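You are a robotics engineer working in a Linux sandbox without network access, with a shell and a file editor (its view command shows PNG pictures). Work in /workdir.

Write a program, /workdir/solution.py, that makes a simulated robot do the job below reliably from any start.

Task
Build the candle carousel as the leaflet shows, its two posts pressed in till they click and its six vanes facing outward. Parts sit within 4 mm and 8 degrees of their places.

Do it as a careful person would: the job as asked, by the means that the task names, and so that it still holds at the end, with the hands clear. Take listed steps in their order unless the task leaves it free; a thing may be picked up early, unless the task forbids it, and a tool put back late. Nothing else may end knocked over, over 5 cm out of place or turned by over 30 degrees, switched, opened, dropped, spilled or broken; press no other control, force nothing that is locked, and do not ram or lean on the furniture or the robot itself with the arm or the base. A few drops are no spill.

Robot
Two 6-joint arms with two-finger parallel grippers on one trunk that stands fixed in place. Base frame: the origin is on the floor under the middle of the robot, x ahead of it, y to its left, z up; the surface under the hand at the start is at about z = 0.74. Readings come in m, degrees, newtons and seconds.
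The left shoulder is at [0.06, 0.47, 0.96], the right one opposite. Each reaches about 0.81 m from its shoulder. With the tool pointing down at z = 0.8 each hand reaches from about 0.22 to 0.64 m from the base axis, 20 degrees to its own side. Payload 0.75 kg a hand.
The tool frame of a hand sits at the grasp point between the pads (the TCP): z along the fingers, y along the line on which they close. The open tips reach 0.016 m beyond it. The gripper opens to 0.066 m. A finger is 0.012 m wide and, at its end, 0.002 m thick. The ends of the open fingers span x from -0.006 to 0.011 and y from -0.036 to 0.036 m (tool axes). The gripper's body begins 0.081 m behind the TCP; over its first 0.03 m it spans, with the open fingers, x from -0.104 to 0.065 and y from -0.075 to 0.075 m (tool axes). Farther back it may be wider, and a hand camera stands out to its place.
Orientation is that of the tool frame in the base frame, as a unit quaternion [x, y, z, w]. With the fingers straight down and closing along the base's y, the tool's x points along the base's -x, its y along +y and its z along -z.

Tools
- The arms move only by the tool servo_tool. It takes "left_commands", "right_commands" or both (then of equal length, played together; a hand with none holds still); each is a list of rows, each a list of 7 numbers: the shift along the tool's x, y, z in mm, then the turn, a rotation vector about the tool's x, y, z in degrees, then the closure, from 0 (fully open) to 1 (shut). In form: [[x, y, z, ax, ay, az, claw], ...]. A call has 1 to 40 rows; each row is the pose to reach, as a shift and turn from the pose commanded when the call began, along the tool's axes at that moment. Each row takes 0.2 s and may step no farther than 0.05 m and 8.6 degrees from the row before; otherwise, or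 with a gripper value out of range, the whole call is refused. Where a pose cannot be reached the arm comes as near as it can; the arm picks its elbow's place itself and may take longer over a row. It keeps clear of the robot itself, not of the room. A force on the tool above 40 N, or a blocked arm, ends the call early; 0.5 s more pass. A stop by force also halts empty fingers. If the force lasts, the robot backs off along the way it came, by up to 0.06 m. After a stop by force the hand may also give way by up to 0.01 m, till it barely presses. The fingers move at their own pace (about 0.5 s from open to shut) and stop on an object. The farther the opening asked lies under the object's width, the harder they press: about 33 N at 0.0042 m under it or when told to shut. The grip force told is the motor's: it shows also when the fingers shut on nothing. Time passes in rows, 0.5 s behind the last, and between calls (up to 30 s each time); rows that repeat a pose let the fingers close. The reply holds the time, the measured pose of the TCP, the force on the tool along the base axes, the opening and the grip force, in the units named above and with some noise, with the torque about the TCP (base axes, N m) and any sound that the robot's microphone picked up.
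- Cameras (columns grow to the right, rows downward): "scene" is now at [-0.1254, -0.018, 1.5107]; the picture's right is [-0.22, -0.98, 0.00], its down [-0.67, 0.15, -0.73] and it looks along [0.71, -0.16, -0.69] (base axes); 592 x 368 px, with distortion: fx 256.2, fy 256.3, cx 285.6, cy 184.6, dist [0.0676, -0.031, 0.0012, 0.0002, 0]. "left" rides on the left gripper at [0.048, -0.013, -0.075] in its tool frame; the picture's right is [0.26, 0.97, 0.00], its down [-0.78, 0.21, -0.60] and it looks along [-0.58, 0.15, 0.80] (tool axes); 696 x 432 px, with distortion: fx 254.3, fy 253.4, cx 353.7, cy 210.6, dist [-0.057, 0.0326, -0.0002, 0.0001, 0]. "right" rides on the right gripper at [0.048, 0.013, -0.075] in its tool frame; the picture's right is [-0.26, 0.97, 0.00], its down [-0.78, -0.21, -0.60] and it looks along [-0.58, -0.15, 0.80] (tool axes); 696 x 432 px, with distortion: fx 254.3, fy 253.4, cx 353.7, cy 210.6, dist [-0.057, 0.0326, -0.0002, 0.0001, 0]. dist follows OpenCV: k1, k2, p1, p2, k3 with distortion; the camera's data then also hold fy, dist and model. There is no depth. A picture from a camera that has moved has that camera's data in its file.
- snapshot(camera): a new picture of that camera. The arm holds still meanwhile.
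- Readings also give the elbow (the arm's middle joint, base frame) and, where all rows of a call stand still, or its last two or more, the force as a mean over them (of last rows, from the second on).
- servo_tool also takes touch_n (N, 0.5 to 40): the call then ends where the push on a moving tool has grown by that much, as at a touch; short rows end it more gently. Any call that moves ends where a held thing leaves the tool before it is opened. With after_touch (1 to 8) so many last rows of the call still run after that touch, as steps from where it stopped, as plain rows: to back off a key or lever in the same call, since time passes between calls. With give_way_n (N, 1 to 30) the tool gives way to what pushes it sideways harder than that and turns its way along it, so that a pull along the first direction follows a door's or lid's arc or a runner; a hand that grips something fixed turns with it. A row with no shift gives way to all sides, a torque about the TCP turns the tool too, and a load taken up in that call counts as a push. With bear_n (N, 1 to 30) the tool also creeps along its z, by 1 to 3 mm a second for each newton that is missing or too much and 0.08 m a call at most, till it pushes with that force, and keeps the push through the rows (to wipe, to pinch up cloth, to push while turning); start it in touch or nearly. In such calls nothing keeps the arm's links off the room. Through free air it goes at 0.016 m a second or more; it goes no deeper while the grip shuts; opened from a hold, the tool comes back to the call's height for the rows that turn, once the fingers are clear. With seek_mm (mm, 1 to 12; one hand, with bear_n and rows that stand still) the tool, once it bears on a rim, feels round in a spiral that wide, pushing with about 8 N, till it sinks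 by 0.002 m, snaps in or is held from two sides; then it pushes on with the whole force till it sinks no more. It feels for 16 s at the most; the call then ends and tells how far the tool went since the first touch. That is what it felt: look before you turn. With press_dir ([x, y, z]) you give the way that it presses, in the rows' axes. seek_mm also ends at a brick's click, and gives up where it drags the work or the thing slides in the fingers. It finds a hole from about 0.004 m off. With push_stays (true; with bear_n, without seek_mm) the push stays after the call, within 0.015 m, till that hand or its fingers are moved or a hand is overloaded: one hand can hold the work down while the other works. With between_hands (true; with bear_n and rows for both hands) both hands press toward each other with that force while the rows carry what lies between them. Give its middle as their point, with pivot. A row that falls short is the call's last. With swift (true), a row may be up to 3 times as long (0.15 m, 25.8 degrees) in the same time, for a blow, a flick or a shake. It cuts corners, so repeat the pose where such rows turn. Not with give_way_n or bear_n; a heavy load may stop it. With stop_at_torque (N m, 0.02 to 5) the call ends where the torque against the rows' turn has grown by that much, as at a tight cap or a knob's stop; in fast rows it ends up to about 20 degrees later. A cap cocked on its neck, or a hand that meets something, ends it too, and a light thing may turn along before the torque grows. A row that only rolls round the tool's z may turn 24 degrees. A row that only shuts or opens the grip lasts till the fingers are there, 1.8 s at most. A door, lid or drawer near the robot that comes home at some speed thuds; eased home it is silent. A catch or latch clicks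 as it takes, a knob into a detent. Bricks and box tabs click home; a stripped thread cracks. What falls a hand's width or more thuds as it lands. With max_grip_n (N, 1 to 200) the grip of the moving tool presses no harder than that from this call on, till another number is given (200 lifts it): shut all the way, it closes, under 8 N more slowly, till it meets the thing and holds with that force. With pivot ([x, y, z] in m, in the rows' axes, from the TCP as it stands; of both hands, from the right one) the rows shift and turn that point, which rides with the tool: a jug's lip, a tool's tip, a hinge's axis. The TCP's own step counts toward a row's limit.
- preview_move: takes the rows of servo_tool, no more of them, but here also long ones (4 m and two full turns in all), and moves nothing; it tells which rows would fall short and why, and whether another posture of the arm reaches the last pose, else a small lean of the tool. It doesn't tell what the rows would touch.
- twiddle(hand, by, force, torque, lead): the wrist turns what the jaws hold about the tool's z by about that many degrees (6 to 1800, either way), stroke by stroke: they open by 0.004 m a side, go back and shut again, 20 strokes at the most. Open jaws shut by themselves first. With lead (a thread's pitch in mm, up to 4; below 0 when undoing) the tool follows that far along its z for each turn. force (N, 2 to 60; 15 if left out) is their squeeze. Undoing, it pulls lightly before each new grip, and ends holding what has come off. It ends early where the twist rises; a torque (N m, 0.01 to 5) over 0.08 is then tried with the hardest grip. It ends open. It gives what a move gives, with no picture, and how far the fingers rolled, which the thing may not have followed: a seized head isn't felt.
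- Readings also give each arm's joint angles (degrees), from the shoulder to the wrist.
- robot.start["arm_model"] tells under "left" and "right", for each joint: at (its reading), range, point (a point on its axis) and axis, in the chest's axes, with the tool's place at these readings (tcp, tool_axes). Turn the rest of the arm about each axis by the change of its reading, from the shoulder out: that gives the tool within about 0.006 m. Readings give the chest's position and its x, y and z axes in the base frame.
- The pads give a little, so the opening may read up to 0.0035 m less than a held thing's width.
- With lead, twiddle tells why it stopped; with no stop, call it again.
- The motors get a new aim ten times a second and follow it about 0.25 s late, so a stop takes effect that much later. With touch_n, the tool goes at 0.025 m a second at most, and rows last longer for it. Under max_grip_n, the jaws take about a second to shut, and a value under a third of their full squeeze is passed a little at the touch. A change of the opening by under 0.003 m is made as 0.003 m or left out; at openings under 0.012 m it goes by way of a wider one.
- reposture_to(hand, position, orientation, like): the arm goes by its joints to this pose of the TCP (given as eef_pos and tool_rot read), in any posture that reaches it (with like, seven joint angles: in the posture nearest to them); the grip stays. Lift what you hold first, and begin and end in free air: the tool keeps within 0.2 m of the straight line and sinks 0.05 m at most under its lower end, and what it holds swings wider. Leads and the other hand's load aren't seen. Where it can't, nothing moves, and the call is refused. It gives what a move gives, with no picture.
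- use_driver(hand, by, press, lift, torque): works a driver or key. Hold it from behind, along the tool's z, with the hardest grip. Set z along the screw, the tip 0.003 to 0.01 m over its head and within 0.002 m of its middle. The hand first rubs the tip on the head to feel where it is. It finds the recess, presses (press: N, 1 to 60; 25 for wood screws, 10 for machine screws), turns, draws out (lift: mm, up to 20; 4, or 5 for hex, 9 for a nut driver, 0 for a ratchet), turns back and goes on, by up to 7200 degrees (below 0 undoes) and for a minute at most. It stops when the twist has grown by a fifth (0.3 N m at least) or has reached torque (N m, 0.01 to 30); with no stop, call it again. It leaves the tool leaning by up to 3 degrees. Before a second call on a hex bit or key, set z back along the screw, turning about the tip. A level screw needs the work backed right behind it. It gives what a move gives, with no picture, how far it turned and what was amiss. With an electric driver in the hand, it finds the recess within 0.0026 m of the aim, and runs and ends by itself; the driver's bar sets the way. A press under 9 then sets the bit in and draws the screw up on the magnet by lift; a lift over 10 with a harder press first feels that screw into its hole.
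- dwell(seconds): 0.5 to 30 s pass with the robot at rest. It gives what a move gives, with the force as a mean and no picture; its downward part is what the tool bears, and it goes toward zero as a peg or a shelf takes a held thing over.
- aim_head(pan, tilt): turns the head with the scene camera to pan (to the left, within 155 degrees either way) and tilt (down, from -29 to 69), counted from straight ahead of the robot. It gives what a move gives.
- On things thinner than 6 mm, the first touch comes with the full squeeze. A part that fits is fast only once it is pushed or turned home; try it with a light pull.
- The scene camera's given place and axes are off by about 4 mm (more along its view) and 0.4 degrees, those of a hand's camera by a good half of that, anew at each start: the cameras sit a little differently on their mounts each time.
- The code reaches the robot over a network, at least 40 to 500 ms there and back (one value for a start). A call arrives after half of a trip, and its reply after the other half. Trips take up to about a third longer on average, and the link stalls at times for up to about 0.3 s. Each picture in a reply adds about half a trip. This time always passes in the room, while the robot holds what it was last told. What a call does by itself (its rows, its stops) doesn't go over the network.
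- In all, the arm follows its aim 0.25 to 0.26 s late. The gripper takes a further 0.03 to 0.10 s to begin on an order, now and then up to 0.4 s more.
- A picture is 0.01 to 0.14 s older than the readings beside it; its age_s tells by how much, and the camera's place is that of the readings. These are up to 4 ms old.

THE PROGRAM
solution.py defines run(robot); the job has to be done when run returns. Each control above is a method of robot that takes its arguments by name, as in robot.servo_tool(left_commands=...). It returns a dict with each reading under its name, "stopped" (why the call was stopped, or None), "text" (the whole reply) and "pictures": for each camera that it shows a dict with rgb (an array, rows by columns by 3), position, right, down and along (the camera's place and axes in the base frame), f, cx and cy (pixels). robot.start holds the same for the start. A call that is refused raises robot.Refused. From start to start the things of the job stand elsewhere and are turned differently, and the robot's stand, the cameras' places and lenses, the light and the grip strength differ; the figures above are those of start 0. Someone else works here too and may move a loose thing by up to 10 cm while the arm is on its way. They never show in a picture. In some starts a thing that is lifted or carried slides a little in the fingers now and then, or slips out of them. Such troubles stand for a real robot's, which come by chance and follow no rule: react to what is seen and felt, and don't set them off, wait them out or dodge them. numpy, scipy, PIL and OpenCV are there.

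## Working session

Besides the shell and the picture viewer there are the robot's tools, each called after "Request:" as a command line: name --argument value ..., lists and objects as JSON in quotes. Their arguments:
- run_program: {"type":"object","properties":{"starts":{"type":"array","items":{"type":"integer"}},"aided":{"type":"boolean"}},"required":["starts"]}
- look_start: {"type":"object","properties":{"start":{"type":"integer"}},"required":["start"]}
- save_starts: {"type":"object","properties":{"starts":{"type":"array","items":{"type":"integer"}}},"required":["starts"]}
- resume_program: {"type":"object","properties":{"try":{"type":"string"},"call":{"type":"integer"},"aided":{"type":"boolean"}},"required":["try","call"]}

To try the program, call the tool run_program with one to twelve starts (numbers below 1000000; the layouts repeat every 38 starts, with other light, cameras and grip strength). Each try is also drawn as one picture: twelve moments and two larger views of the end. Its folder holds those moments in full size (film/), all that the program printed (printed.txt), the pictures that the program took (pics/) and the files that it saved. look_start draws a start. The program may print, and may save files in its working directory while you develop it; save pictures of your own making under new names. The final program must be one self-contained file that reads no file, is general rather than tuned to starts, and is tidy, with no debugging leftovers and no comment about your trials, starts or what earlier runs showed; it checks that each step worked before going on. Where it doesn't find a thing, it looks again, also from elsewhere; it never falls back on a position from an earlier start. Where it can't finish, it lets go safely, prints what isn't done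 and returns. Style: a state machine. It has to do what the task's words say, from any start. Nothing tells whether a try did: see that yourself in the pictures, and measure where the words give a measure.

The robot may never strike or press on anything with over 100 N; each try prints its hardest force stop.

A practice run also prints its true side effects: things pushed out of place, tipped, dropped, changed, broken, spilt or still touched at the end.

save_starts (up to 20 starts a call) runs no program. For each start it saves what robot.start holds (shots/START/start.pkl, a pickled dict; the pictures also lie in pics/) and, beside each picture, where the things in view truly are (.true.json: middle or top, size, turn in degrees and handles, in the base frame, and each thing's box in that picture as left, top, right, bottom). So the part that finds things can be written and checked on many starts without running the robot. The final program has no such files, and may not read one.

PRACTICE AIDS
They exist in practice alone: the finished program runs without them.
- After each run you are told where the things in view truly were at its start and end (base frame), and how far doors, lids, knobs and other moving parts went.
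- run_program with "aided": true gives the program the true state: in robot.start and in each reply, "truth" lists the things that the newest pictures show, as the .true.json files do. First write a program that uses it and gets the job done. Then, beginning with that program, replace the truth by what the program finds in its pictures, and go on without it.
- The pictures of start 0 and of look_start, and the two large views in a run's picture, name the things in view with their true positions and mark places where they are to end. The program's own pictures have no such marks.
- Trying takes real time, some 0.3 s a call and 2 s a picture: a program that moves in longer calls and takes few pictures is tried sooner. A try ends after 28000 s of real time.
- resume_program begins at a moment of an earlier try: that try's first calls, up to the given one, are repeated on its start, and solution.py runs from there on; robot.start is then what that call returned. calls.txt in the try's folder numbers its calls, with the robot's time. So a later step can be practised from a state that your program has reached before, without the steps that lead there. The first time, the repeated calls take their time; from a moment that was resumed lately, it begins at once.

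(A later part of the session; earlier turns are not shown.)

```bash
cd /workdir; cat src/h_hands.py
```

```text
# ----------------------------------------------------------------------------- what the hands can do

RISE = 0.03 * Z
HANDOVER = 3.0  # what passing a part to the other hand costs, beside awkward postures and narrow room
SQUEEZE = collections.defaultdict(lambda: 200, tealight=10)
ANY_WAY = Rotation.from_quat(np.random.default_rng(0).normal(size=(1200, 4))).as_matrix()


def one_grasp(T, width):
    return Grasp(T[None], np.array([width]), np.zeros(1), np.ones(1, bool))


class Hands(Workshop):
    """The skills that the job is made of; each raises Trouble where it sees that it has not worked."""

    def clicks(self):
        return sum(arm.clicks for arm in self.arms)

    def lose(self, part, why):
        """Forgets where a part is, so that it will be looked for, first where it was last."""
        self.carry()
        self.parts.remove(part)
        self.lost.append(part)
        for arm in self.arms:
            arm.held = None if arm.held is part else arm.held
        for rider in self.riders(part):
            rider.parent = rider.seat = None
        raise Trouble(f"a {part.kind} {why}")

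    def widest(self, T, width, part, more=()):
        """How far the fingers may open round a part."""
        openings = np.minimum(width + np.array([1, 1.5, 2, 2.5]) * PLAY, FULL_OPENING)
        room = hand_room(np.array([T] * 4), openings, self.things(part) + list(more), 6 * MM)
        return openings[max(np.sum(np.cumprod(room > 5 * MM)) - 1, 0)]

    def reopen(self, arm, opening):
        """Changes an empty hand's opening, after taking it to where its fingers have room for that."""
        sweep = np.linspace(arm.opening, opening, 8)
        for make_room in (self.retreat, self.retreat, self.park):
            if hand_room(np.array([arm.tool()] * 8), sweep, self.things() + arm.other.bodies(), 8 * MM).min() < 6 * MM:
                make_room(arm)
        arm.grip(opening)

    def sight(self, arm, part, least):
        """Sees where the part that a hand is heading for lies now."""
        view = self.shoot(arm)
        if part.seat:
            self.survey([view], [part.parent] if part.parent.kind in PERIODS else ())
        self.carry()
        hold = holding((2.5, 2.5, 2.5 if part is arm.other.held else 1), 4, lever=part.T[:3, :3] @ part.shape.middle)
        merit, count = self.refit([part], [view], [hold], (8, 6, 4, 3, 2, 2))[0]
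        note(f"  sees {part.kind}", gap(part.T, part.prior) / U, "%.2f %d" % (merit, count))
        if merit < least and count > 12 and not part.seat and part is not arm.other.held:
            self.lose(part, "is not where it was")

    def approach(self, arm, part, G, within):
        """Brings the hand to the pose G on a part, steering by its camera."""
        planned = arm.venture = part.T @ G

        def goal():
            kept = shifted(planned, apply(part.T @ G, TIP) - apply(planned, TIP))
            return kept if strain(arm.solve(part.T @ G)) > strain(arm.solve(kept)) + 1 else part.T @ G

        self.travel(arm, arm.solve(backed(planned)))
        self.sight(arm, part, 0.45)
        for attempt in range(4):
            for _ in range(3):
                arm.line(backed(goal(), 0.012), speed=0.2)
                note("  at 12", gap(inv(goal()) @ arm.tool(), pose(p=-0.012 * Z))[:3] / MM)
                if norm((inv(goal()) @ arm.tool())[:2, 3]) < 3.5 * MM:
                    break
                arm.line(backed(goal(), 0.028))
            arm.line(goal(), speed=0.2)
            arm.relax()
            self.sight(arm, part, 0.35)
            off = apply(inv(goal()) @ arm.tool(), TIP) - TIP
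            note("  at 0", off / MM)
            if np.all(np.abs(off) < np.array(within) * MM * (1 + attempt / 4)):
                return
            arm.line(backed(goal(), 0.028))
        raise Trouble(f"the {arm.side} hand does not get to a {part.kind}")

    def close_on(self, arm, part, G, width):
        """Takes a part with the grasp G, and gives its pose in the tool frame."""
        self.reopen(arm, self.widest(part.T @ G, width, part, arm.other.bodies()))
        self.approach(arm, part, G, (2.2, 1.6 if part.seat else 2.2, 2.2))
        arm.grip(0, SQUEEZE[part.kind])
        note("  closed", arm.opening, gap(arm.tool(), part.T @ G) / U)
        if not -5.5 * MM < arm.opening - width < 3 * MM:
            self.let_go(arm, width, part)
            raise Trouble(f"the fingers missed a {part.kind}")
        off = gap(inv(part.T @ G) @ arm.tool() @ pose(p=TIP), pose(p=TIP)) * [1, 0, 1, 0, 1, 0]
        return inv(G @ nudged(pose(p=TIP), off) @ pose(p=-TIP))

    def let_go(self, arm, width, part, pause=False):
        """Opens and draws back; with `pause` the fingers first fence the part in, so that it does not roll off."""
        arm.relax()
        self.carry()
        arm.held, T = None, arm.tool()
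        if pause:
            arm.grip(width + 4 * MM)
            self.robot.dwell(seconds=1.5)
        arm.grip(self.widest(T, width, part, arm.other.bodies()))
        arm.line(backed(T, 0.012), backed(T), speed=0.2)

    def lift(self, arm, least):
        """Draws the held part straight up till it is clear of whatever it stands in or is threaded on."""
        self.carry()
        part, rises = arm.held, np.outer(np.arange(least, 0.07, 0.01), Z)
        room = clearance(part.shape, shifted(part.T, rises), self.things(part), 9 * MM)
        arm.line(shifted(arm.tool(), rises[np.argmax(room > 8 * MM)]), speed=0.15)

    def retreat(self, arm):
        """Takes a hand that is close to something a little way off, where it has the most room."""
        if arm_room(arm, arm.q[None], arm.opening, self.obstacles(arm), 0.015, arm.held)[0] > 0.014:
            return
        T = arm.tool()
        ways = unit(np.array([Z - T[:3, 2], -T[:3, 2], Z, *(0.6 * COMPASS + Z - T[:3, 2])]))
        T = shifted(T, ways[:, None] * np.array([[0.008], [0.018], [0.03]]))
        q = arm.solve(T)
        room = np.full(q.shape[:2], -1.0)
        on = np.abs(q - arm.q).max(2) < 30 * DEG
        room[on] = arm_room(arm, q[on], arm.opening, self.obstacles(arm), 0.015, arm.held)
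        best = np.argmax(room.sum(1) - 1e-4 * np.arange(len(ways)))
        if room[best, -1] > 2 * MM:
            arm.line(T[best, -1], speed=0.15)

    def free_spots(self, radius, *without):
        """Places on the mat that have room for something and that both arms can reach, the best first."""
        spots = grid((0.09, 0.015), (0.3, 0.015), (0, 1)) - X * 0.08
        spots = spots[spots[:, 0] > MAT[0] * MM + 0.02 + radius / 2]
        room = np.min([body.shape.distance(apply(inv(body.T), spots + Z * 0.01), 0.1)
                       for body in (Body(KIT_ITEMS, np.eye(4)), *self.parts) if body not in without], 0)
        far = np.max([norm(spots - arm.stand[:3, 3]) for arm in self.arms], 0)
        return spots[np.argsort(self.whim(10 * far + 80 * np.maximum(radius + 0.02 - room, 0)))[:12]]

    def shed(self, arm):
        """Lets go, just above the mat, of a part that cannot be laid down in a known way."""
        part, R = arm.held, euler("ZY", *(grid((180, 30), (45, 15)) * DEG).T) @ DOWN
        height = np.maximum(-((apply(part.grasp, part.shape.corners) - TIP) @ R[:, 2].T).min(0), 0.015)
        T = pose(R, self.free_spots(0.05, part)[:, None] + np.outer(height, Z) - R @ TIP).reshape(-1, 4, 4)
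        cost = reaching(arm, T, one_grasp(np.eye(4), 0.04), 0.05 * Z, self.things(part))[0]
        T = T[np.argmin(cost + np.linspace(0, 1, len(T)) + 30 * T[:, 2, 3])]
        self.park(arm.other)
        self.travel(arm, arm.solve(shifted(T, 0.05 * Z)))
        arm.line(T, speed=0.15)
        self.let_go(arm, part.width + PLAY, part)
        self.lose(part, "had to be left on the mat")

    def check_grip(self, arm):
        if arm.opening < 1.5 * MM and arm.held.width > 5 * MM:
            self.lose(arm.held, "slipped from the fingers")

    def made_out(self, arm, views):
        """Sees how the held part lies in the fingers, and tells whether that is clear."""
        self.check_grip(arm)
        before = arm.held.grasp
        merit = self.feel(arm, views)
        if self.state != "build_in": note("  holds %.2f" % merit, arm.opening, apply(inv(arm.held.grasp), TIP) / MM, inv(arm.held.grasp)[:3, 2])
        self.slid = (gap(arm.held.grasp, before) / U).round(1), round(merit, 2)
        return merit > (0.38 if arm.opening > arm.held.width - 6 * MM else 0.6)

    def check_hold(self, *arms):
        """Looks at the part in the first arm's hand, with the cameras of all of them."""
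        if not self.made_out(arms[0], [self.shoot(arm) for arm in arms]):
            raise Trouble(f"a {arms[0].held.kind} cannot be made out in the fingers")

    def pick(self, arm, part, G, width):
        self.park(arm.other)
        part.grasp, part.width = self.close_on(arm, part, G, width), width
        arm.held, part.parent, part.seat, part.clicked, part.failures = part, None, None, False, 0
        self.lift(arm, RISE[2])
        self.check_hold(arm)

    def hand_over(self, giver, G, width):
        """Passes the held part to the other hand, which takes it with the grasp G."""
        part, taker = giver.held, giver.other
        middle = self.deck.T[1, 3]
        places = [(x, middle + y, z) for x in (-0.14, -0.08) for y in (-0.1, 0, 0.1) for z in (0.13, 0.2, 0.27)]
        T = pose(ANY_WAY, np.array(places)[:, None] - ANY_WAY @ part.shape.middle).reshape(-1, 4, 4)
        q = np.array([giver.solve(T @ inv(part.grasp)), giver.solve(backed(T @ inv(part.grasp))),
                      taker.solve(T @ G), taker.solve(backed(T @ G))])
        cost = self.whim(strain(q).sum(0) / 2 + 4 * T[:, 2, 3] + 0.1 * norm(q[0] - giver.q))
        few = np.argsort(np.nan_to_num(cost, nan=np.inf))[:min(np.isfinite(cost).sum(), 400)]
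        for arm, postures in zip((giver, giver, taker, taker), q):
            few = few[arm_room(arm, postures[few], width + PLAY, self.things(part), 0.03, arm.held) > 0.025]
        if not len(few):
            raise Trouble(f"the hands find no place to pass a {part.kind}")
        note("meet", cost[few[0]], T[few[0], :3, 3] / MM, q[0, few[0]] / DEG, q[2, few[0]] / DEG)
        self.park(taker)
        self.travel(giver, q[0, few[0]])
        giver.relax()
        self.check_hold(giver)
        grasp = self.close_on(taker, part, G, width)
        giver.held, taker.held, given = None, part, part.width
        part.grasp, part.width, part.failures = grasp, width, 0
        self.let_go(giver, given, part)
        self.check_hold(taker, giver)
        self.park(giver)

    def resting_places(self, part):
        """Poses in which a part would lie free and steady on the mat, the best first."""
        R = attitudes(part.kind)
        height = R[:, 2] @ part.shape.middle - (part.shape.corners @ R[:, 2].T).min(0)
        R = R[height < height.min() + 1.5 * MM] if part.kind != "rotor" else R[R[:, 2, 2] > 0.85]
        R = (R[:, None] @ SYMMETRY[part.kind][::2, :3, :3]).reshape(-1, 3, 3)
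        R = R[self.chance.permutation(len(R))[:200]]
        lying = pose(R, -R @ part.shape.middle * [1, 1, 0] - np.outer((part.shape.corners @ R[:, 2].T).min(0), Z))
        T = shifted(lying, self.free_spots(part.shape.radius, part)[:, None] + 1 * MM * Z).reshape(-1, 4, 4)
        others = [Body(KIT_ITEMS, np.eye(4)), *(other for other in self.parts if other is not part)]
        on_mat = apply(T, part.shape.corners)[..., 0].min(1) > (MAT[0] + 15) * MM
        return T[on_mat][clearance(part.shape, T[on_mat], others, 0.012) > 0.01]

    def lay_down(self, arm):
        """Puts the held part on the mat, where it has room and both hands can reach it; tells whether it could."""
        part, T = arm.held, self.resting_places(arm.held)
        cost = reaching(arm, T, one_grasp(inv(part.grasp), part.width), RISE, self.things(part))[0]
        cost += np.linspace(0, 1, len(T))
        if not np.isfinite(cost.min()):
            return False
        goal = T[np.argmin(cost)]
        self.park(arm.other)
        self.travel(arm, arm.solve(shifted(goal, RISE) @ inv(part.grasp)))
        self.check_hold(arm)
        arm.line(shifted(goal, 6 * MM * Z) @ inv(part.grasp), speed=0.15)
        for _ in range(3):
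            self.carry()
            if part.T[2, 3] - goal[2, 3] > 0.5 * MM:
                arm.sink(-Z * (part.T[2, 3] - goal[2, 3] + 2.5 * MM))
        self.let_go(arm, part.width, part, pause=True)
        self.confirm(part, [self.shoot(arm)])
        return True

    def confirm(self, part, views, watched=()):
        """Sees where a part has come to rest."""
        hold = holding(3, 5, lever=part.T[:3, :3] @ part.shape.middle)
        self.survey(views, watched)
        merit, count = self.refit([part], views, [hold], (8, 6, 4, 3, 2, 2))[0]
        note(f"  rests", gap(part.T, part.prior) / U, "%.2f %d" % (merit, count), part.T[:3, 3] / MM, part.T[:3, 2] / DEG, "base", self.base_merit, gap(self.base.T, np.eye(4)) / U)
        if merit < 0.35 and count > 12:
            self.lose(part, "did not stay where it was put")

    def watch(self, arm, marks, more=()):
        """Brings the other hand's camera to where it sees some points, and gives the arms that look."""
        q = self.vantage(arm.other, marks, (arm.tool() @ arm.lens())[:3, 3], more)
        if q is None:
            return [arm]
        self.travel(arm.other, q)
        arm.other.relax()
        return [arm, arm.other]

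    def measure(self, arm, eyes, watched):
        """Sees how the held part, and what it is to go on, now lie."""
        views = [self.shoot(eye) for eye in eyes[::-1]]
        self.survey(views, watched)
        if not self.made_out(arm, views):
            raise Trouble(f"a {arm.held.kind} cannot be made out in the fingers")
        self.slid += ((gap(self.base.T, np.eye(4)) / U)[[0, 1, 5]].round(1), *(np.r_[part.T[:2, 2], yaw_of(part.T)].round(3) / DEG for part in watched))

    def enter(self, arm, eyes, watched, mouth):
        """Pecks till the held part has gone in; `mouth` gives its pose where it just begins to, and its leading point."""
        part, touching = arm.held, False

        def off(look):
            """How far the part is above the mouth, and beside it."""
            if look:
                self.measure(arm, eyes, watched)
            self.carry()
            T, point = mouth()
            miss = apply(part.T - T, point)
            return miss @ T[:3, 2], miss - T[:3, 2] * (miss @ T[:3, 2])

        for attempt in range(24 if part.kind == "bridge" else 13):
            T, up = mouth()[0], mouth()[0][:3, 2]
            if norm(off(False)[1]) > 0.02:
                break
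            height, lift = (-3.5 * MM, 9.5 * MM) if touching else (3.5 * MM, 6.5 * MM)
            arm.peck(shifted(T, up * height) @ inv(part.grasp), up * lift, touching)
            level, aside = off(touching or off(False)[0] < 1.2 * MM)
            note("  peck", attempt, round(height / MM, 1), np.r_[aside[:2], level] / MM, *self.slid)
            for _ in range(2):
                if -2.5 * MM < level < -0.8 * MM and norm(aside) < 3 * MM:
                    arm.sink(-4 * MM * up - 0.5 * aside, -1.5 * up)
                    level, aside = off(True)
                    note("    coax", np.r_[aside[:2], level] / MM, *self.slid)
            if level <= -2.5 * MM and norm(aside) < 4.5 * MM:
                return
            touching = attempt > 0 or level < 1.2 * MM or norm(aside) < 1 * MM
        raise Trouble(f"a {part.kind} does not find its way in")

    def push_home(self, arm, eyes, watched, home, within):
        """Slides the held part down till it is home or goes no farther, and tells how far above home it is."""
        part, last = arm.held, np.inf
        for force in (0, 2, 4, 6):
            self.carry()
            up, miss = home()[:3, 2], (part.T - home())[:3, 3]
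            if miss @ up < within or (last - miss @ up < 0.5 * MM and miss @ up < within + 1 * MM):
                break
            last = miss @ up
            arm.sink(-0.5 * miss - up * (0.5 * last + 1.5 * MM), -force * up)
            self.measure(arm, eyes, watched)
            note("  push", (part.T[:3, 3] - home()[:3, 3]) / MM, gap(part.T, home())[3:] / DEG, *self.slid)
        return (part.T - home())[:3, 3] @ up

    def press(self, post):
        """Presses on the top of a post that stands in its hole, with shut fingers, till it clicks."""
        tilts = np.arange(-40, 41, 8) * DEG
        axes = turn(Y, tilts) @ DOWN
        touching = TIP + np.outer(np.clip(-tilts / (16 * DEG), -1, 1), X * 4 * MM)  # the tips' lowest part
        hover = pose(axes, Z * (post.shape.high[2] + 4 * MM) - (axes @ touching[..., None])[..., 0])
        ways = Grasp(hover, np.zeros(len(hover)), 2 * tilts ** 2, None)
        costs = self.whim(np.array([reaching(arm, post.T @ TURNS, ways, -0.008 * Z, self.things(post))
                                    + ways.cost[:, None] for arm in self.arms]))
        if not np.isfinite(costs.min()):
            raise Trouble("no hand reaches the top of a post")
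        a, i, k = np.unravel_index(np.argmin(costs), costs.shape)
        arm, G = self.arms[a], TURNS[k] @ hover[i]
        note("press", arm.side, costs.min(), G[:3, 2])
        self.park(arm.other)
        self.reopen(arm, 0)
        before = self.clicks()
        self.approach(arm, post, G, (1.8, 1.4, 2.5))
        arm.sink(-Z * ((arm.tool() - post.T @ G)[2, 3] + 5 * MM))
        inward = unit((self.base.T - post.T)[:3, 3] * [1, 1, 0])
        for force in (6, 13, 20, 26, 31, 34):
            off = (arm.tool() - post.T @ G)[:3, 3] + 4 * MM * Z
            if self.clicks() == before and norm(off[:2]) < 4 * MM and off[2] > -6 * MM:
                arm.bear(force * (0.04 * inward - Z))
                post.failures += force == 34
                note("  bear", force, (arm.tool() - post.T @ G)[:3, 3] / MM + 4 * Z, arm.reply[arm.side + "_mean force"])
        arm.relax()
        post.clicked = self.clicks() > before
        arm.line(shifted(arm.tool(), 0.03 * Z))
        arm.grip(FULL_OPENING)
        if post.clicked:
            post.local = post.seat.T @ pose(post.local[:3, :3])
            self.survey([self.shoot(arm)], [post])
        else:
            self.confirm(post, [self.shoot(arm)])

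    def revolve(self, parent, by, shift=np.zeros(3)):
        """Turns the rotor or the hub about its axis, by as much of the angle as a hand can, and shifts it."""
        members = [parent] + self.riders(parent)
        obstacles = self.things(*members)
        for share in (1, 0.5, 0.25):
            arc = about(parent.T[:3, 3], turn(parent.T[:3, 2], np.linspace(0, by * share, 7)))
            arc, options = shifted(arc, np.linspace(0, shift, 7)), []
            for arm, member in itertools.product(self.arms, members):
                grasps, spins = GRASPS[member.kind], SYMMETRY[member.kind]
                around = obstacles + [other for other in members if other is not member]
                cost = self.whim(reaching(arm, member.T @ spins, grasps, 0 * Z, around) + grasps.cost[:, None]
                                 + (member is not parent) + 2 * ~grasps.firm[:, None])
                for n in np.argsort(cost, None)[:min(np.isfinite(cost).sum(), 40)]:
                    i, k = np.unravel_index(n, cost.shape)
                    G = spins[k] @ grasps.T[i]
                    later = reaching(arm, arc[2::2] @ member.T, one_grasp(G, grasps.width[i]), 0 * Z, obstacles).max()
                    if np.abs(np.diff(arm.solve(arc @ member.T @ G), axis=0)).max() < 40 * DEG:
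                        options.append((cost[i, k] + later, arm, member, G, grasps.width[i]))
            cost, arm, member, G, width = min(options, key=lambda option: option[0], default=[np.inf] * 5)
            if np.isfinite(cost):
                break
        else:
            raise Trouble(f"no hand can turn the {parent.kind}")
        note("revolve", parent.kind, by / DEG, share, arm.side, member.kind, cost, apply(G, TIP) / MM, (member.T @ G)[:3, 2])
        self.park(arm.other)
        self.close_on(arm, member, G, width)
        start = arm.tool()
        arm.line(*arc[1:] @ start, speed=0.3)
        turned = gap(arm.tool(), start)[3:] @ parent.T[:3, 2]
        parent.local = shifted(parent.local, shift) @ pose(turn(Z, turned))
        self.let_go(arm, width, member)
        self.survey([self.shoot(arm)], [parent])
        note("  turned", turned / DEG, yaw_of(parent.T) / DEG)
```

```bash
cd /workdir; cat src/g_shop.py
```

```text
# ----------------------------------------------------------------------------- the workshop

class Part(Body):
    def __init__(self, kind, T):
        super().__init__(SHAPES[kind], T)
        self.kind = kind
        self.grasp = None   # its pose in the frame of the tool that holds it
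        self.width = None   # where it is held
        self.seat = None    # where it has been built in
        self.parent = None  # the part that it rides on, at the pose `local`
        self.local = None
        self.clicked = False
        self.failures = 0   # of threading it in with the present grasp, or of pressing it home


class Workshop:
    """The robot and what it knows of the bench."""

    def __init__(self, robot):
        self.robot = robot
        self.arms = [Arm(robot, side) for side in SHOULDERS]
        self.arms[0].other, self.arms[1].other = self.arms[::-1]
        self.kit, self.room = Body(KIT, np.eye(4)), Body(ROOM, np.eye(4))  # the kit holds the base till that may shift
        self.deck, self.base = Body(DECK, np.eye(4)), Part("base", np.eye(4))
        self.parts = []
        self.lost = []     # parts that are to be looked for, as they were last seen
        self.chance = np.random.default_rng(0)
        self.setbacks = 0  # in the step at hand; they make the choices vary
        self.unknown = [Body(HAZE, np.eye(4))]

    def carry(self):
        for arm in self.arms:
            if arm.held:
                arm.held.T = arm.tool() @ arm.held.grasp
        for part in sorted((part for part in self.parts if part.parent), key=lambda part: part.seat.number):
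            part.T = part.parent.T @ part.local

    def things(self, *without):
        self.carry()
        return [self.kit, self.room, self.deck] + [part for part in (self.base, *self.parts) if part not in without]

    def obstacles(self, arm, *without):
        return self.things(arm.held, *without) + self.unknown + arm.other.bodies()

    def screen(self, view, doubt=0.0):
        """Tells a view where the robot stands in it; `doubt` widens the other arm's share."""
        for arm in self.arms:
            for body in arm.bodies():
                own = view.arm is arm
                if not own or body.shape in FINGERS:
                    body.halo += 0 if own else doubt
                    view.screens.append(body)
        view.screens.append(self.deck)

    def find_kit(self):
        """Finds the mat with the base in the head's picture and makes that the world frame."""
        view = View(self.robot.snapshot(camera="scene")["pictures"]["scene"], hold=holding(4, 0.4))
        eye, start = view.T, pose(p=(0.48, 0, MAT_HEIGHT))
        kit = Body(KIT, start)
        view.free &= ~view.covered([body for arm in self.arms for body in arm.bodies()], 6)
        x, y, spin = grid((0.15, 0.01), (0.3, 0.01), (18 * DEG, 3 * DEG)).T
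        cameras = start @ inv(pose(turn(Z, spin), start[:3, 3] + np.c_[x, y, 0 * x])) @ eye
        found = eye @ inv(view.best_camera(kit, cameras, 3)) @ start
        kit = Body(KIT, found, holding((20, 20, 2), (0.1, 0.1, 5)))
        fit([view], [kit], reaches=(6, 4, 3, 2, 2, 2))
        if agreement([view], kit)[0] < 0.45:
            return False
        self.deck.T = inv(kit.T)
        for arm in self.arms:
            arm.stand = self.deck.T @ arm.shoulder
        return True

    def shoot(self, arm):
        """A picture of a hand's camera, placed by the kit in it, which also teaches the arm its errors."""
        picture = self.robot.snapshot(camera=arm.side)["pictures"][arm.side]
        arm.q = joints_for(inv(arm.shoulder) @ camera_pose(picture) @ inv(arm.mount))
        expected, J = arm.camera(arm.q)
        spread = np.sqrt(np.diag(J @ arm.doubt @ J.T))
        lost = spread[3:].max() > 0.4 * DEG
        view = View(picture, expected, holding(3 + 2 * spread[:3] / MM, 0.6 + 2 * spread[3:] / DEG), arm)
        self.screen(view, 4 * arm.other.vagueness())
        if lost:
            fingers, view.screens = view.screens, []
            view.free &= ~view.covered(fingers, 10)
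            for slack, span, step in ((4, min(3 * spread[3:].max() / DEG, 9), 1), (2, 1, 0.5)):
                swing = turn(grid((span, step), (span, step), (span, 2 * step)) * DEG)
                view.T = view.best_camera(self.kit, view.T @ pose(swing), slack)
        known = [part for part in self.things() if isinstance(part, Part)]
        fit([view], [self.kit], known, (12, 10, 8, 6, 4, 3, 2, 2) if lost else (4, 3, 2, 2))
        share, count = agreement([view], self.kit, known)
        view.hold = None
        if share > 0.6 and count > 100:
            arm.learn(arm.q, view.T, view.spread)
            expected = arm.camera(arm.q)[0]
            view.T = nudged(expected, STEADINESS @ np.linalg.solve(STEADINESS + view.spread, gap(view.T, expected)))
        else:
            view.T = expected
        view.screens = []
        self.screen(view, 4 * arm.other.vagueness())
        return view

    def travel(self, arm, q):
        obstacles, margins = self.obstacles(arm), (0.015, 0.006) if np.isfinite(q).all() else ()
        path = next(filter(None, (route(arm, q, obstacles, margin, self.chance) for margin in margins)), None)
        if path is None:
            raise Trouble(f"the {arm.side} arm finds no way")
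        arm.follow(path, 0.7 if arm.held else 1.0)
        if norm(arm.tool()[:3, 3] - arm.tool(q)[:3, 3]) > 0.025:
            raise Trouble(f"the {arm.side} arm fell short")

    def park(self, arm):
        if np.abs(arm.q - arm.rest).max() > 10 * DEG:
            self.travel(arm, arm.rest)

    def whim(self, cost):
        return cost + 0.4 * min(self.setbacks, 4) * self.chance.random(np.shape(cost))

    def in_sight(self, arm, q, points):
        """For each posture, which points would lie in the picture of the hand's camera, and not behind its fingers."""
        blank = View(self.robot.start["pictures"][arm.side], arm.lens())
        blank.free &= ~blank.covered(hand_bodies(np.eye(4), arm.opening)[:2], 15)
        uv, depth = blank.project(points, arm.tool(q) @ arm.lens())
        return blank.at(blank.free, uv, False) & (depth > 0.05)

    def vantage(self, arm, marks, unlike, more=()):
        """The posture from which the arm's camera sees some points well and crosswise to another, or None."""
        point = marks.mean(0)
        T = facing(point, (0.05, 0.08, 0.12, 0.18, 0.25), (5, 20, 35, 50))
        q = arm.solve(T)
        q, eye = (values[np.isfinite(q).all(1)] for values in (q, apply(T, arm.lens()[:3, 3])))
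        cost = 0.4 * strain(q) + 8 * norm(eye - point) + 0.1 * norm(q - arm.q)
        cost = self.whim(cost + 2 * (unit(eye - point) @ unit(unlike - point)) ** 2)
        few, obstacles = np.argsort(cost)[:1000], self.obstacles(arm) + list(more)
        few = few[arm_room(arm, q[few], arm.opening, obstacles, 0.03, arm.held) > 0.025][:150]
        best, least = None, np.inf
        for i, hidden in zip(few, ~self.in_sight(arm, q[few], marks) if len(few) else ()):
            if cost[i] + 6 * hidden.mean() < least:
                for body in obstacles:
                    if body is not arm.other.held:
                        hidden |= body.shape.hides(apply(inv(body.T), marks), apply(inv(body.T), eye[i]), body.halo)
                if cost[i] + 6 * hidden.mean() < least:
                    best, least = q[i], cost[i] + 6 * hidden.mean()
        return best

    def tour(self, arm, spots, distances, count, views):
        """Adds up to `count` pictures that show the spots best from where the views so far do not."""
        points = self.chance.permutation(spots)[:30]
        T = np.vstack([facing(point, distances, (50, 70, 85))[k % 3::3] for k, point in enumerate(points)])
        q = arm.solve(T)
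        q = q[strain(q) < 1.5]
        q = q[::1 + len(q) // 1200]
        margin = 0.025 + min(2 * arm.vagueness(), 0.035)
        q = q[arm_room(arm, q, arm.opening, self.obstacles(arm), margin + 0.01, arm.held) > margin]
        rays = apply(arm.tool(q), arm.lens()[:3, 3])[:, None] - spots
        gain = self.in_sight(arm, q, spots) / (1 + (norm(rays) / 0.4) ** 4)
        counted = 0
        for _ in range(count if len(q) else 0):
            for view in views[counted:]:
                ray = view.T[:3, 3] - spots
                shown = view.at(view.free, view.project(spots)[0], False) & view.shows(spots, self.parts)
                alike = np.maximum(np.sum(unit(rays) * unit(ray), -1), 0) ** 6
                gain = gain * (1 - shown / (1 + (norm(ray) / 0.5) ** 4) * (0.5 + 0.45 * alike))
            counted = len(views)
            worth = gain.sum(1) / (1 + 0.3 * strain(q) + 0.1 * norm(q - arm.q))
            self.travel(arm, q[np.argmax(worth)])
            views.append(self.shoot(arm))
            gain[np.argmax(worth)] = 0

    def judge(self, kind, T, views, doubt):
        """Fits a part, guessed within `doubt` mm, to the pictures; gives it with its merit."""
        part, bodies = Part(kind, T), [body for body in self.things() if body is not self.room]
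        seeing = [views[i] for i in witnesses(views, apply(T, part.shape.middle + Z * 0.012), self.parts, 6)]
        if not seeing or clearance(part.shape, T[None], self.parts, 1 * MM)[0] < -5 * MM:
            return 0, part
        part.hold = holding(doubt, 8, lever=T[:3, :3] @ part.shape.middle)
        fit(seeing, [part], bodies, (5, 4, 3, 2, 2))
        part.hold = None
        merit, count = verdict(part, seeing, bodies)
        support = clearance(part.shape, part.T[None], self.things(), 0.02)[0]
        return merit * count / (count + 6) - 0.03 * max(support / MM - 1.5, 0), part

    def has_room(self, part):
        """Whether a part that seems to be found is neither one already known nor lies within one."""
        cores = apply(part.T, np.array(COLOURS[part.kind][1]) * MM)
        shared = (np.mean(other.shape.distance(apply(inv(other.T), cores), 0.01) < 1 * MM) for other in self.parts)
        return max(shared, default=0) < 0.5 and clearance(part.shape, part.T[None], self.parts, MM)[0] > -2.5 * MM

    def search(self, kind, views, spots, likely=()):
        """Finds the missing parts of a kind: at some likely poses or in the racks, and else near some spots."""
        def wanted():
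            return COUNTS[kind] - sum(part.kind == kind for part in self.parts)

        def admit(poses, doubt):
            for merit, part in sorted((self.judge(kind, T, views, doubt) for T in poses), key=lambda pair: -pair[0]):
                if merit > 0.5 and wanted() and self.has_room(part):
                    self.parts.append(part)

        if wanted():
            racked = [pose(turn(Z, spin * DEG), np.array(at) * MM) for *at, spin in RACKED.get(kind, ())]
            admit([*likely, *racked], (3, 3, 0.5))
        if wanted():
            shelves = [self.kit, self.base, *(part for part in self.parts if part.seat)]
            guessed = guesses(kind, views, spots, [self.kit, self.base, *self.parts], shelves)
            admit(distinct(kind, guessed, 8 + 6 * wanted()), 4)
        return not wanted()

    def refit(self, parts, views, holds, reaches=(6, 4, 3, 2, 2)):
        """Fits known parts to new pictures, and gives the merit of each."""
        bodies = [self.kit, self.deck, self.base, *self.parts]
        for part, hold in zip(parts, holds):
            part.prior, part.hold = part.T.copy(), hold
        fit(views, parts, bodies, reaches, [rider for part in parts for rider in self.riders(part) if rider.kind not in PERIODS])
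        for part in parts:
            part.hold = None
            if part.parent:
                part.local = inv(part.parent.T) @ part.T
            for arm in self.arms:
                if arm.held is part:
                    part.grasp = inv(arm.tool()) @ part.T
        self.carry()
        return [verdict(part, views, bodies) for part in parts]

    def riders(self, parent):
        return [part for part in self.parts if part.parent is parent]

    def survey(self, views, watched=()):
        """Follows the base, which may have slid or been moved, and some built parts, which may have leaned or spun."""
        self.base.T = pose(turn(Z, yaw_of(self.base.T)), self.base.T[:3, 3] * [1, 1, 0])
        hold = holding((1.5, 1.5, 0.3), (0.1, 0.1, 1.2))
        merit, count = self.refit([self.base], views, [hold], (8, 6, 4, 3, 2, 2))[0]
        self.base_merit = round(merit, 2), int(count)
        if merit < 0.35 and count > 80:
            near, evidence = self.base.T, [Evidence(view, "base", [self.kit], 3) for view in views[:6]]
            T = shifted(near, grid((0.11, 0.004), (0.11, 0.004), (0, 1)))
            T = T[np.argmax(sum(each.score(T)[:, 0] for each in evidence))] @ pose(turn(Z, np.arange(-60, 61, 2) * DEG))
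            self.base.T = T[np.argmax(sum(each.marks(T) for each in evidence))]
            better, count = self.refit([self.base], views, [hold / 4], (10, 8, 6, 4, 3, 2, 2))[0]
            note("  base sought", merit, better, count, gap(self.base.T, near) / U)
            self.base.T = self.base.T if better > 0.6 and count > 80 else near
            self.carry()
        for part in watched:
            shift = (1.5, 1.5, 1) if part.kind == "hub" else (0.5, 0.5, 1)
            if part.kind in PERIODS:
                self.find_spin(part, views)
            spin = 4 if part.kind in PERIODS else 0.01
            self.refit([part], views, [holding(shift, (2.5, 2.5, spin), part.T[:3, :3])], (8, 6, 4, 3, 2, 2))

    def find_spin(self, parent, views):
        """Sees how the rotor or the hub is turned, by its holes and by what rides on it."""
        spins = np.arange(-28, 29, 2)
        score = -0.002 * np.abs(spins)
        T = parent.T @ pose(turn(Z, spins * DEG))
        riders = self.riders(parent)
        for view in views:
            score = score + Evidence(view, parent.kind, (), 2).marks(T) / len(views)
            evidence = Evidence(view, riders[0].kind, (), 3) if riders else None
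            for rider in riders:
                score = score + evidence.score(T @ rider.local)[:, 0] / len(views)
        parent.local = parent.local @ pose(turn(Z, spins[np.argmax(score)] * DEG))
        self.carry()

    def feel(self, arm, views):
        """Finds how a held part lies in the fingers, between which it may have slid and swung."""
        self.carry()
        part, tool = arm.held, arm.tool()
        pinch = apply(tool, TIP - Z * 0.004)

        def settled(T):
            part.grasp = inv(tool) @ T
            hold = holding((1.5, 0.5, 1.5), (1.5, 4, 1.5), tool[:3, :3], pinch - T[:3, 3])
            return self.refit([part], views, [hold], (8, 6, 4, 3, 2, 2))[0][0], part.T

        start = part.T
        merit, T = settled(start)
        if merit < 0.6:
            x, z, swing = grid((0.015, 0.003), (0.015, 0.003), (60 * DEG, 4 * DEG)).T
            tip = pose(p=TIP - Z * 0.004)
            tries = tool @ tip @ pose(turn(Y, swing), np.c_[x, 0 * x, z]) @ inv(tool @ tip) @ start
            score = sum(Evidence(view, part.kind, (), 3).score(tries)[:, 0] for view in views)
            for k in np.argsort(-score)[:24:4]:
                better, there = settled(tries[k])
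                if better > merit + 0.08:
                    merit, T = better, there
        part.grasp = inv(tool) @ T
        self.carry()
        return merit
```

```bash
cd /workdir; cat dev/spy.py dev/go.py dev/nv.py; cat src/a_geom.py src/dd_find.py
```

```text
import pickle, time, os, traceback, copy
np.set_printoptions(precision=2, suppress=True, linewidth=200)
U = np.array([MM] * 3 + [DEG] * 3)
class Spy:
    """dev: logs every call"""
    def __init__(s, robot):
        s.r, s.start, s.n, s.log, s.Refused, s.t, s.truth = robot, robot.start, 0, [], robot.Refused, 0, robot.start.get('truth')
    def __getattr__(s, name):
        if name.startswith('__'): raise AttributeError(name)
        def call(**kw):
            out = getattr(s.r, name)(**kw); s.n += 1; s.t = out.get('time_s', s.t)
            if out.get('truth'): s.truth = out['truth']
            s.log.append((s.n, name, kw, {k: v for k, v in out.items() if k not in ('pictures',)}))
            extra = [l for l in out['text'].split('\n') if l and l.split(':')[0].replace('left_', '').replace('right_', '') not in
                     ('time_s', 'eef_pos', 'tool_rot', 'contact_force', 'wrist_torque', 'grip_width', 'grasp_force', 'joint angles', 'elbow', 'mean force', 'chest position', 'chest axes', 'head pan, tilt') and 'allow a turn' not in l and not l.startswith('stops so far')]
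            if extra and name != 'snapshot': note(f'   [{s.n}] {name}:', ' | '.join(extra)[:400])
            return out
        return call
def overlay(v, bodies, others=(), s=2, crop=None, flip=True):
    im = cv2.resize(v.rgb[..., ::-1], None, fx=s, fy=s, interpolation=cv2.INTER_CUBIC)
    for b in bodies:
        _, P, t, w = v.edges_of(b, (*bodies, *others))
        for (u, vv), ww in zip((v.project(P)[0] + .5) * s - .5, w): cv2.circle(im, (int(u * 16), int(vv * 16)), 16 if s > 1.5 else 10, (255, 0, 255) if ww > .5 else (255, 100, 0), -1, cv2.LINE_AA, 4)
    if crop is not None:
        c, r = crop; c = np.clip(np.array(c), r, v.size - r); im = im[int((c[1] - r) * s):int((c[1] + r) * s), int((c[0] - r) * s):int((c[0] + r) * s)]
    return im[::-1, ::-1].copy() if flip else im
SHOTS = {}
_shoot = Workshop.shoot
def shoot(self, arm):
    v = _shoot(self, arm); v.n = self.robot.n
    SHOTS[v.n] = dict(side=arm.side, T=v.T.copy(), q=arm.q.copy(), tool=arm.tool(), opening=arm.opening, parts=[(p.kind, p.T.copy()) for p in self.parts],
                      screens=[([*FINGERS, PALM, UPPER_ARM, FOREARM, DECK].index(b.shape), b.T.copy(), b.halo) for b in v.screens])
    return v
Workshop.shoot = shoot
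def named():
    out = {id(v): k for k, v in globals().items() if isinstance(v, (Shape, type)) and not k.startswith('_')}
    out.update({id(v): f'SHAPES[{k!r}]' for k, v in SHAPES.items()}); out.update({id(v): f'FINGERS[{k}]' for k, v in enumerate(FINGERS)})
    return out
def dump(shop):
    names = named()
    class Pk(pickle.Pickler):
        def persistent_id(s, o):
            if o is shop.robot: return 'ROBOT'
            if isinstance(o, View): return 'None'
            if isinstance(o, dict) and 'pictures' in o: return repr({k: v for k, v in o.items() if k not in ('pictures', 'truth')}).replace('array', 'np.array')
            return names.get(id(o))
    with open(f'state_{shop.robot.n:04d}.pkl', 'wb') as f: Pk(f).dump(shop)
def restore(robot, run, n):
    class Up(pickle.Unpickler):
        def persistent_load(s, name): return robot if name == 'ROBOT' else eval(name, globals())
    robot.n = n
    robot.start = dict(robot.start, pictures=pickle.load(open(f'/workdir/shots/{int(run.split("start")[1]) % 38}/start.pkl', 'rb'))['pictures'])
    return Up(open(f'/workdir/runs/{run}/state_{n:04d}.pkl', 'rb')).load()
def finish(robot):
    pickle.dump(dict(calls=robot.log, shots=SHOTS), open('log.pkl', 'wb'))
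def note(*a):
    with open('notes.txt', 'a') as f: print(*[f'{x:.3f}' if isinstance(x, float) else x for x in a], file=f)
_print = print
def print(*a, **k):
    if not k: note('!!', *a)
    _print(*a, **k)
def checkpoint(shop):
    dump(shop); note(f'== {shop.state} n={shop.robot.n} t={shop.robot.t} cpu={time.process_time():.0f}')
    if STOP(shop): shop.state = None
def run(robot):
    try:
        robot = Spy(robot); shop = restore(robot, *FROM) if FROM else Builder(robot)
        if FROM: PREP(shop)
        shop.run()
    except Exception: traceback.print_exc(file=__import__('sys').stdout)
    finish(robot); note('peak MB', __import__('resource').getrusage(0).ru_maxrss // 1024)
"""nv.py RUN A B [-v]: the notes between the checkpoints of calls A and B, shortened"""
import sys,re
run,a,b=sys.argv[1],int(sys.argv[2]),int(sys.argv[3]); v='-v' in sys.argv; n=0; out=[]
for l in open(f'/workdir/runs/{run}/notes.txt'):
    l=l.rstrip(); m=re.match(r'== (\w+) n=(\d+)',l)
    if m:
        n=int(m[2])
        if a<=n<=b and m[1] not in('choose','deliver','build_in'): out.append(f'\n#{n} {m[1]}:')
        continue
    if not a<=n<b or l.startswith("[('"): continue
    k=l.split()[0] if l.split() else ''
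    if not v and k in('at','sees','deliver','meet'): continue
    l=re.sub(r'-?\d+\.\d*(e-?\d+)?',lambda m:('%.2f' if k in('holds','sees') and 0<abs(float(m[0]))<1 else '%.1f')%float(m[0]) if not 0<float(m[0])<.05 or k not in('closed','holds') else '%.0fmm'%(1000*float(m[0])),l)
    l=re.sub(r' +',' ',l).replace('[ ','[').replace(' ]',']').replace('.0 ',' ').replace('.0]',']').replace('-0 ','0 ').replace('-0]','0]')
    g=re.findall(r'\[[^\]]*\]',l)
    if not v:
        if k=='peck': l=' p'+g[0]+('' if '-3.5 [' in l[:16] else '^')
        elif k=='coax': l=' coax'+g[0]
        elif k=='push': l=' push'+g[0]+g[1]
        elif k=='above': l=' above '+l.split()[1]+' '+''.join(g[1:])
        elif k=='closed': l=' closed '+l.split()[1]
        elif k=='rests': l=' rests'+g[1]+' m'+l.split(']')[1].split('[')[0]+' base'+g[-1]
        elif k=='bear': l=' b'+l.split()[1]+g[0]+g[1].split()[-1]
    out.append(l if k in('peck','coax','push','bear','closed','holds','at') and not v else '\n'+l if k in('!!','press') or v else ' |'+l)
print(''.join(out))
import collections
import contextlib
import functools
import itertools

import cv2
import numpy as np
from scipy.spatial import ConvexHull
from scipy.spatial.transform import Rotation

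# ----------------------------------------------------------------------------- poses

MM = 0.001
DEG = np.pi / 180
X, Y, Z = np.eye(3)
DOWN = np.diag([-1.0, 1.0, -1.0])


def turn(axis, angle=1.0):
    vector = np.multiply.outer(angle, axis)
    return Rotation.from_rotvec(vector.reshape(-1, 3)).as_matrix().reshape(*vector.shape, 3)


def turn_of(R):
    return Rotation.from_matrix(R.reshape(-1, 3, 3)).as_rotvec().reshape(R.shape[:-1])


def euler(order, *angles):
    return functools.reduce(np.matmul, (turn(np.eye(3)["XYZ".index(k)], a) for k, a in zip(order, angles)))


def pose(R=np.eye(3), p=(0, 0, 0)):
    R, p = np.asarray(R, float), np.asarray(p, float)
    T = np.zeros(np.broadcast_shapes(R.shape[:-2], p.shape[:-1]) + (4, 4))
    T[..., :3, :3], T[..., :3, 3], T[..., 3, 3] = R, p, 1
    return T


def inv(T):
    R = np.swapaxes(T[..., :3, :3], -1, -2)
    return pose(R, -(R @ T[..., :3, 3:])[..., 0])


def apply(T, P):
    """Carries a point, or rows of points, by one pose or a stack of them."""
    P = np.asarray(P, float)
    if P.ndim == 1:
        return T[..., :3, :3] @ P + T[..., :3, 3]
    return P @ np.swapaxes(T[..., :3, :3], -1, -2) + T[..., None, :3, 3]


def shifted(T, d):
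    return pose(T[..., :3, :3], T[..., :3, 3] + d)


def nudged(T, d):
    """Shifts a pose by d[:3] and turns it by d[3:] about its own origin, in outer axes."""
    return pose(turn(d[..., 3:]) @ T[..., :3, :3], T[..., :3, 3] + d[..., :3])


def gap(T, T0):
    """The nudge that leads from T0 to T."""
    turned = turn_of(T[..., :3, :3] @ np.swapaxes(T0[..., :3, :3], -1, -2))
    return np.concatenate([T[..., :3, 3] - T0[..., :3, 3], turned], -1)


def about(point, R):
    return pose(R, point - R @ point)


def norm(v):
    return np.linalg.norm(v, axis=-1)


def unit(v):
    return v / np.maximum(norm(v), 1e-12)[..., None]


def angle(a, b):
    return np.arccos(np.clip(np.sum(unit(a) * unit(b), -1), -1, 1))


def yaw_of(T):
    return np.arctan2(T[..., 1, 0], T[..., 0, 0])


def wrapped(value, period):
    return (value + period / 2) % period - period / 2


def aligning(a, b):
    """The least turn that lays direction a on direction b."""
    return turn(unit(np.cross(a, b)) * angle(a, b))


# ----------------------------------------------------------------------------- finding parts

UNSEEN = 0.3   # the edge strength counted where a picture shows nothing
BORDER = 64
SIGHTS = unit(np.random.default_rng(0).normal(size=(250, 3)))
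PALE, DARK = ((-0.14, -0.1, 4.6), (0.22, 0.5, 6)), ((0.12, 0.1, 3.8), (0.55, 1.2, 5.45))
RED, GREEN = ((0.25, -0.2, 4), (2, 0.22, 6)), ((-0.9, 0.35, 3.8), (-0.2, 1.4, 6))
# For each kind: its colour as ranges of log(r/g), log(g/b) and log(brightness), and points that show it.
COLOURS = {
    "base": (DARK, [(x, y, 17) for x in (-25, 25) for y in (-50, 0, 50)]),
    "tealight": (RED, [(x, y, 15) for x in (-9, 9) for y in (-9, 9)]),
    "post": (PALE, [(0, 0, z) for z in (18, 50, 80, 110)]),
    "rotor": (PALE, [(x, y, 22) for x in (-22, 22) for y in (-22, 22)]),
    "tree": (GREEN, [(0, 0, z) for z in (11, 19, 27, 35)]),
    "bridge": (DARK, [(0, y, 4) for y in (-55, -20, 20, 55)]),
    "hub": (DARK, [(x, y, 10) for x in (-18, 18) for y in (-18, 18)]),
    "vane": (PALE, [(0, 0, 22), (22, 0, 26), (42, 0, 26), (58, 0, 26)]),
}


def attitudes(kind):
    """The ways a loose part may stand, lie or lean."""
    if kind in ("vane", "bridge"):
        ways = itertools.product(range(0, 360, 9), (-18, -6, 6, 18, 30), range(0, 360, 20)) if kind == "vane" else \
            itertools.product(range(0, 180, 4), (0, 90, 180), (-10, -5, 0, 5, 10))
        return euler("ZYX", *np.array(list(ways)).T * DEG)
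    tilts = dict(tealight=(0, 15, 30, 90), hub=(0, 12, 24, 150, 180), rotor=(0, 10, 20, 27, 35, 100, 108),
                 post=(0, 76, 83, 90), tree=(0, 25, 90, 105, 120))[kind]
    step = 5 * MM / SHAPES[kind].radius
    return np.vstack([euler("ZY", np.linspace(0, 2 * np.pi, 1 + int(2 * np.pi * np.sin(tilt) / step), False), tilt)
                      for tilt in np.array(tilts) * DEG])


@functools.cache
def sketches(kind):
    """A few edge points, with their tangents, that show from each of SIGHTS."""
    shape, found = SHAPES[kind], []
    for sight in SIGHTS:
        eye = shape.middle + 0.3 * sight
        P, tangent, weight, out = shape.outline(eye)
        keep = (weight > 0) & (norm(out) > 0) & (np.abs(tangent @ sight) < 0.9) & ~shape.hides(P, eye)
        keep = np.flatnonzero(keep)
        chosen = [keep[0]]
        while len(chosen) < 32:
            chosen.append(keep[norm(np.cross(P[keep, None] - P[chosen], sight)).min(1).argmax()])
        found.append([P[chosen], tangent[chosen]])
    return np.array(found)


def tint_of(soft):
    return 2 * np.log(soft) @ np.array([[1, 0, 1 / 3], [-1, 1, 1 / 3], [0, -1, 1 / 3]], np.float32)


class Evidence:
    """What one picture says for one kind of part: its edge strengths and where its colour shows."""

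    def __init__(self, view, kind, known, slack):
        self.view, self.kind = view, kind
        (low, high), self.cores = COLOURS[kind][0], np.array(COLOURS[kind][1]) * MM
        tint = tint_of(view.soft)
        colour = cv2.GaussianBlur(np.all((tint > low) & (tint < high), 2).astype(np.float32), (0, 0), slack)
        layers = np.concatenate([view.strength(slack), [colour * 255]]).astype(np.uint8)
        for body in known:
            P, tangent = view.edges_of(body)[1:3]
            ends = np.rint([view.project(P + side * tangent * body.shape.step * MM / 2)[0] for side in (-1, 1)])
            lines, direction = np.swapaxes(ends, 0, 1).astype(np.int32), direction_bin(view.normals(P, tangent)[1])
            for k, layer in enumerate(layers[:BINS]):
                explained = np.full(layer.shape, 255, np.uint8)
                cv2.polylines(explained, lines[(direction - k + 1) % BINS < 3], False, UNSEEN * 255, 2 * slack + 3)
                np.minimum(layer, explained, layer)
        layers[:, ~view.free | view.covered([*view.screens, Body(LEAFLET, np.eye(4))])] = UNSEEN * 255
        self.layers = np.pad(layers, ((0, 0), (BORDER, BORDER), (BORDER, BORDER)), constant_values=UNSEEN * 255)

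    def colour(self, P):
        return self.view.at(self.layers[BINS, BORDER:, BORDER:], self.view.project(P)[0], UNSEEN * 255) / 255

    def marks(self, T):
        """How well the holes in a part's top show at each pose; from 0 to 1."""
        edges = SHAPES[self.kind].edges
        P, tangent = np.hsplit(edges[np.sum(edges[:, 6:9] * edges[:, 9:12], 1) > 0.99, :6], 2)
        uv, normal = self.view.normals(apply(T, P), tangent @ np.swapaxes(T[:, :3, :3], 1, 2))[:2]
        u, v = np.moveaxis(np.rint(np.clip(uv, -1, self.view.size)).astype(int) + BORDER, -1, 0)
        return self.layers[direction_bin(normal), v, u].mean(1) / 255

    def score(self, T, shifts=np.zeros((1, 3))):
        """How well each pose (rows), moved by each small shift (columns), fits; from 0 to 1."""
        view, middle = self.view, SHAPES[self.kind].middle
        sight = np.argmax((apply(inv(T), view.T[:3, 3]) - middle) @ SIGHTS.T, 1)
        P, tangent = np.moveaxis(sketches(self.kind)[sight], 1, 0)
        uv, normal = view.normals(apply(T, P), tangent @ np.swapaxes(T[:, :3, :3], 1, 2))[:2]
        layer = np.c_[direction_bin(normal), np.full((len(T), len(self.cores)), BINS)]
        uv = np.clip(np.hstack([uv, view.project(apply(T, self.cores))[0]]), -BORDER / 2, view.size + BORDER / 2 - 2)
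        centre = apply(T, middle).mean(0)
        moves = np.clip(view.project(centre + shifts)[0] - view.project(centre)[0], -BORDER / 2, BORDER / 2)
        height, width = self.layers.shape[1:]
        places = (np.rint(uv + BORDER) @ [1, width] + layer * height * width).astype(np.int32)
        values = self.layers.ravel()[places.T[..., None] + (np.rint(moves) @ [1, width]).astype(np.int32)]
        edges, colour = values[:P.shape[1]].sum(0, np.uint16), values[P.shape[1]:].sum(0, np.uint16)
        return (0.7 * edges / P.shape[1] + 0.3 * colour / len(self.cores)) / 255


def floors(spot, radius, bodies):
    """The heights on which something near a spot may rest."""
    around = spot + grid((1, 0.5), (1, 0.5), (0, 1)) * radius
    tops = np.full(len(around), -MAT_THICK * MM)
    for body in bodies:
        P = apply(inv(body.T), around)[:, :2]
        for _, _, low, high in body.shape.solids:
            if (high - low)[:2].min() > 0.02 > (high - low)[2]:
                below = np.all((P > low[:2]) & (P < high[:2]), 1)
                tops[below] = np.maximum(tops[below], body.T[2, 3] + high[2])
    return np.unique(np.round(tops / 0.003)) * 0.003


def witnesses(views, spot, bodies, most):
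    """The numbers of the nearest views that show a spot."""
    seeing = [i for i, view in enumerate(views) if view.project(spot)[1] > 0.04
              and view.at(view.free, view.project(spot)[0], False) and view.shows(spot[None], bodies)[0]]
    return sorted(seeing, key=lambda i: norm(views[i].T[:3, 3] - spot))[:most]


def guesses(kind, views, spots, bodies, shelves):
    """Poses of a kind of part near some spots that fit the pictures roughly, the best first."""
    shape, R = SHAPES[kind], attitudes(kind)
    lowest = (shape.corners @ R[:, 2].T).min(0)
    resting = pose(R, -R @ shape.middle * [1, 1, 0] - np.outer(lowest, Z))
    shifts = grid((0.0175, 0.005), (0.0175, 0.005), (0, 1))
    rough, fine = (functools.cache(lambda i, slack=slack: Evidence(views[i], kind, bodies, slack)) for slack in (3, 1))
    found = []
    for spot in spots:
        seeing = witnesses(views, spot + Z * 0.02, bodies, 4)
        for floor in floors(spot, shape.radius, shelves) if seeing else ():
            around = spot + grid((0.028, 0.004), (0.028, 0.004), (0.012, 0.006)) + Z * (floor + 0.015)
            if np.mean([rough(i).colour(around) for i in seeing], 0).max() < 0.5:
                continue
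            T = shifted(resting, spot + Z * floor)
            score = np.zeros((len(T), len(shifts)))
            for n, i in enumerate(seeing):
                score += rough(i).score(T, shifts)
                if n < len(seeing) - 1:
                    best = np.argsort(-score.max(1))[:max(len(T) // 3, 30)]
                    T, score = T[best], score[best]
            for k in np.argsort(-score.max(1))[:4]:
                found.append((score[k].max() / (len(seeing) + 0.1), shifted(T[k], shifts[score[k].argmax()]), seeing))
    rough.cache_clear()
    chance = np.random.default_rng(0)
    better = []
    for _, T, seeing in sorted(found, key=lambda guess: -guess[0])[:20 + len(found) // 12]:
        for spread in (1.0, 0.7, 0.5, 0.3):
            tries = chance.normal(size=(40, 6)) * spread * np.r_[[0.003] * 3, [0.004 / shape.radius] * 3]
            tries = nudged(T @ pose(p=shape.middle), tries * (np.arange(40) > 0)[:, None]) @ pose(p=-shape.middle)
            score = sum(fine(i).score(tries)[:, 0] for i in seeing) / (len(seeing) + 0.1)
            T = tries[np.argmax(score)]
        better.append((score.max(), T))
    return sorted(better, key=lambda guess: -guess[0])


def verdict(part, views, bodies):
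    """How well a part's edges and colour show where it is thought to be, from 0 to 1; and on how many points."""
    share, count = agreement(views, part, bodies)
    (low, high), cores = COLOURS[part.kind][0], apply(part.T, np.array(COLOURS[part.kind][1]) * MM)
    matches = []
    for view in views:
        uv = view.project(cores)[0]
        u, v = np.rint(uv[view.at(view.free, uv, False) & view.shows(cores, bodies)]).astype(int).T
        tint = tint_of(view.soft[v, u])
        matches += list(np.all((tint > low) & (tint < high), -1))
    return share * (0.6 + 0.4 * (np.mean(matches) if matches else 0.7)), count


def distinct(kind, guessed, most):
    """The first of the guessed poses that differ from all before them."""
    kept = []
    for _, T in guessed:
        cores = apply(T, np.array(COLOURS[kind][1]) * MM if kind in ("vane", "post") else SHAPES[kind].middle[None])
        if len(kept) < most and all(norm(cores - other).max() > 0.006 or abs(T[:3, 2] @ T0[:3, 2]) < 0.95
                                    or T[2, 2] * T0[2, 2] < -0.1 for T0, other in kept):
            kept.append((T, cores))
    return [T for T, _ in kept]
```

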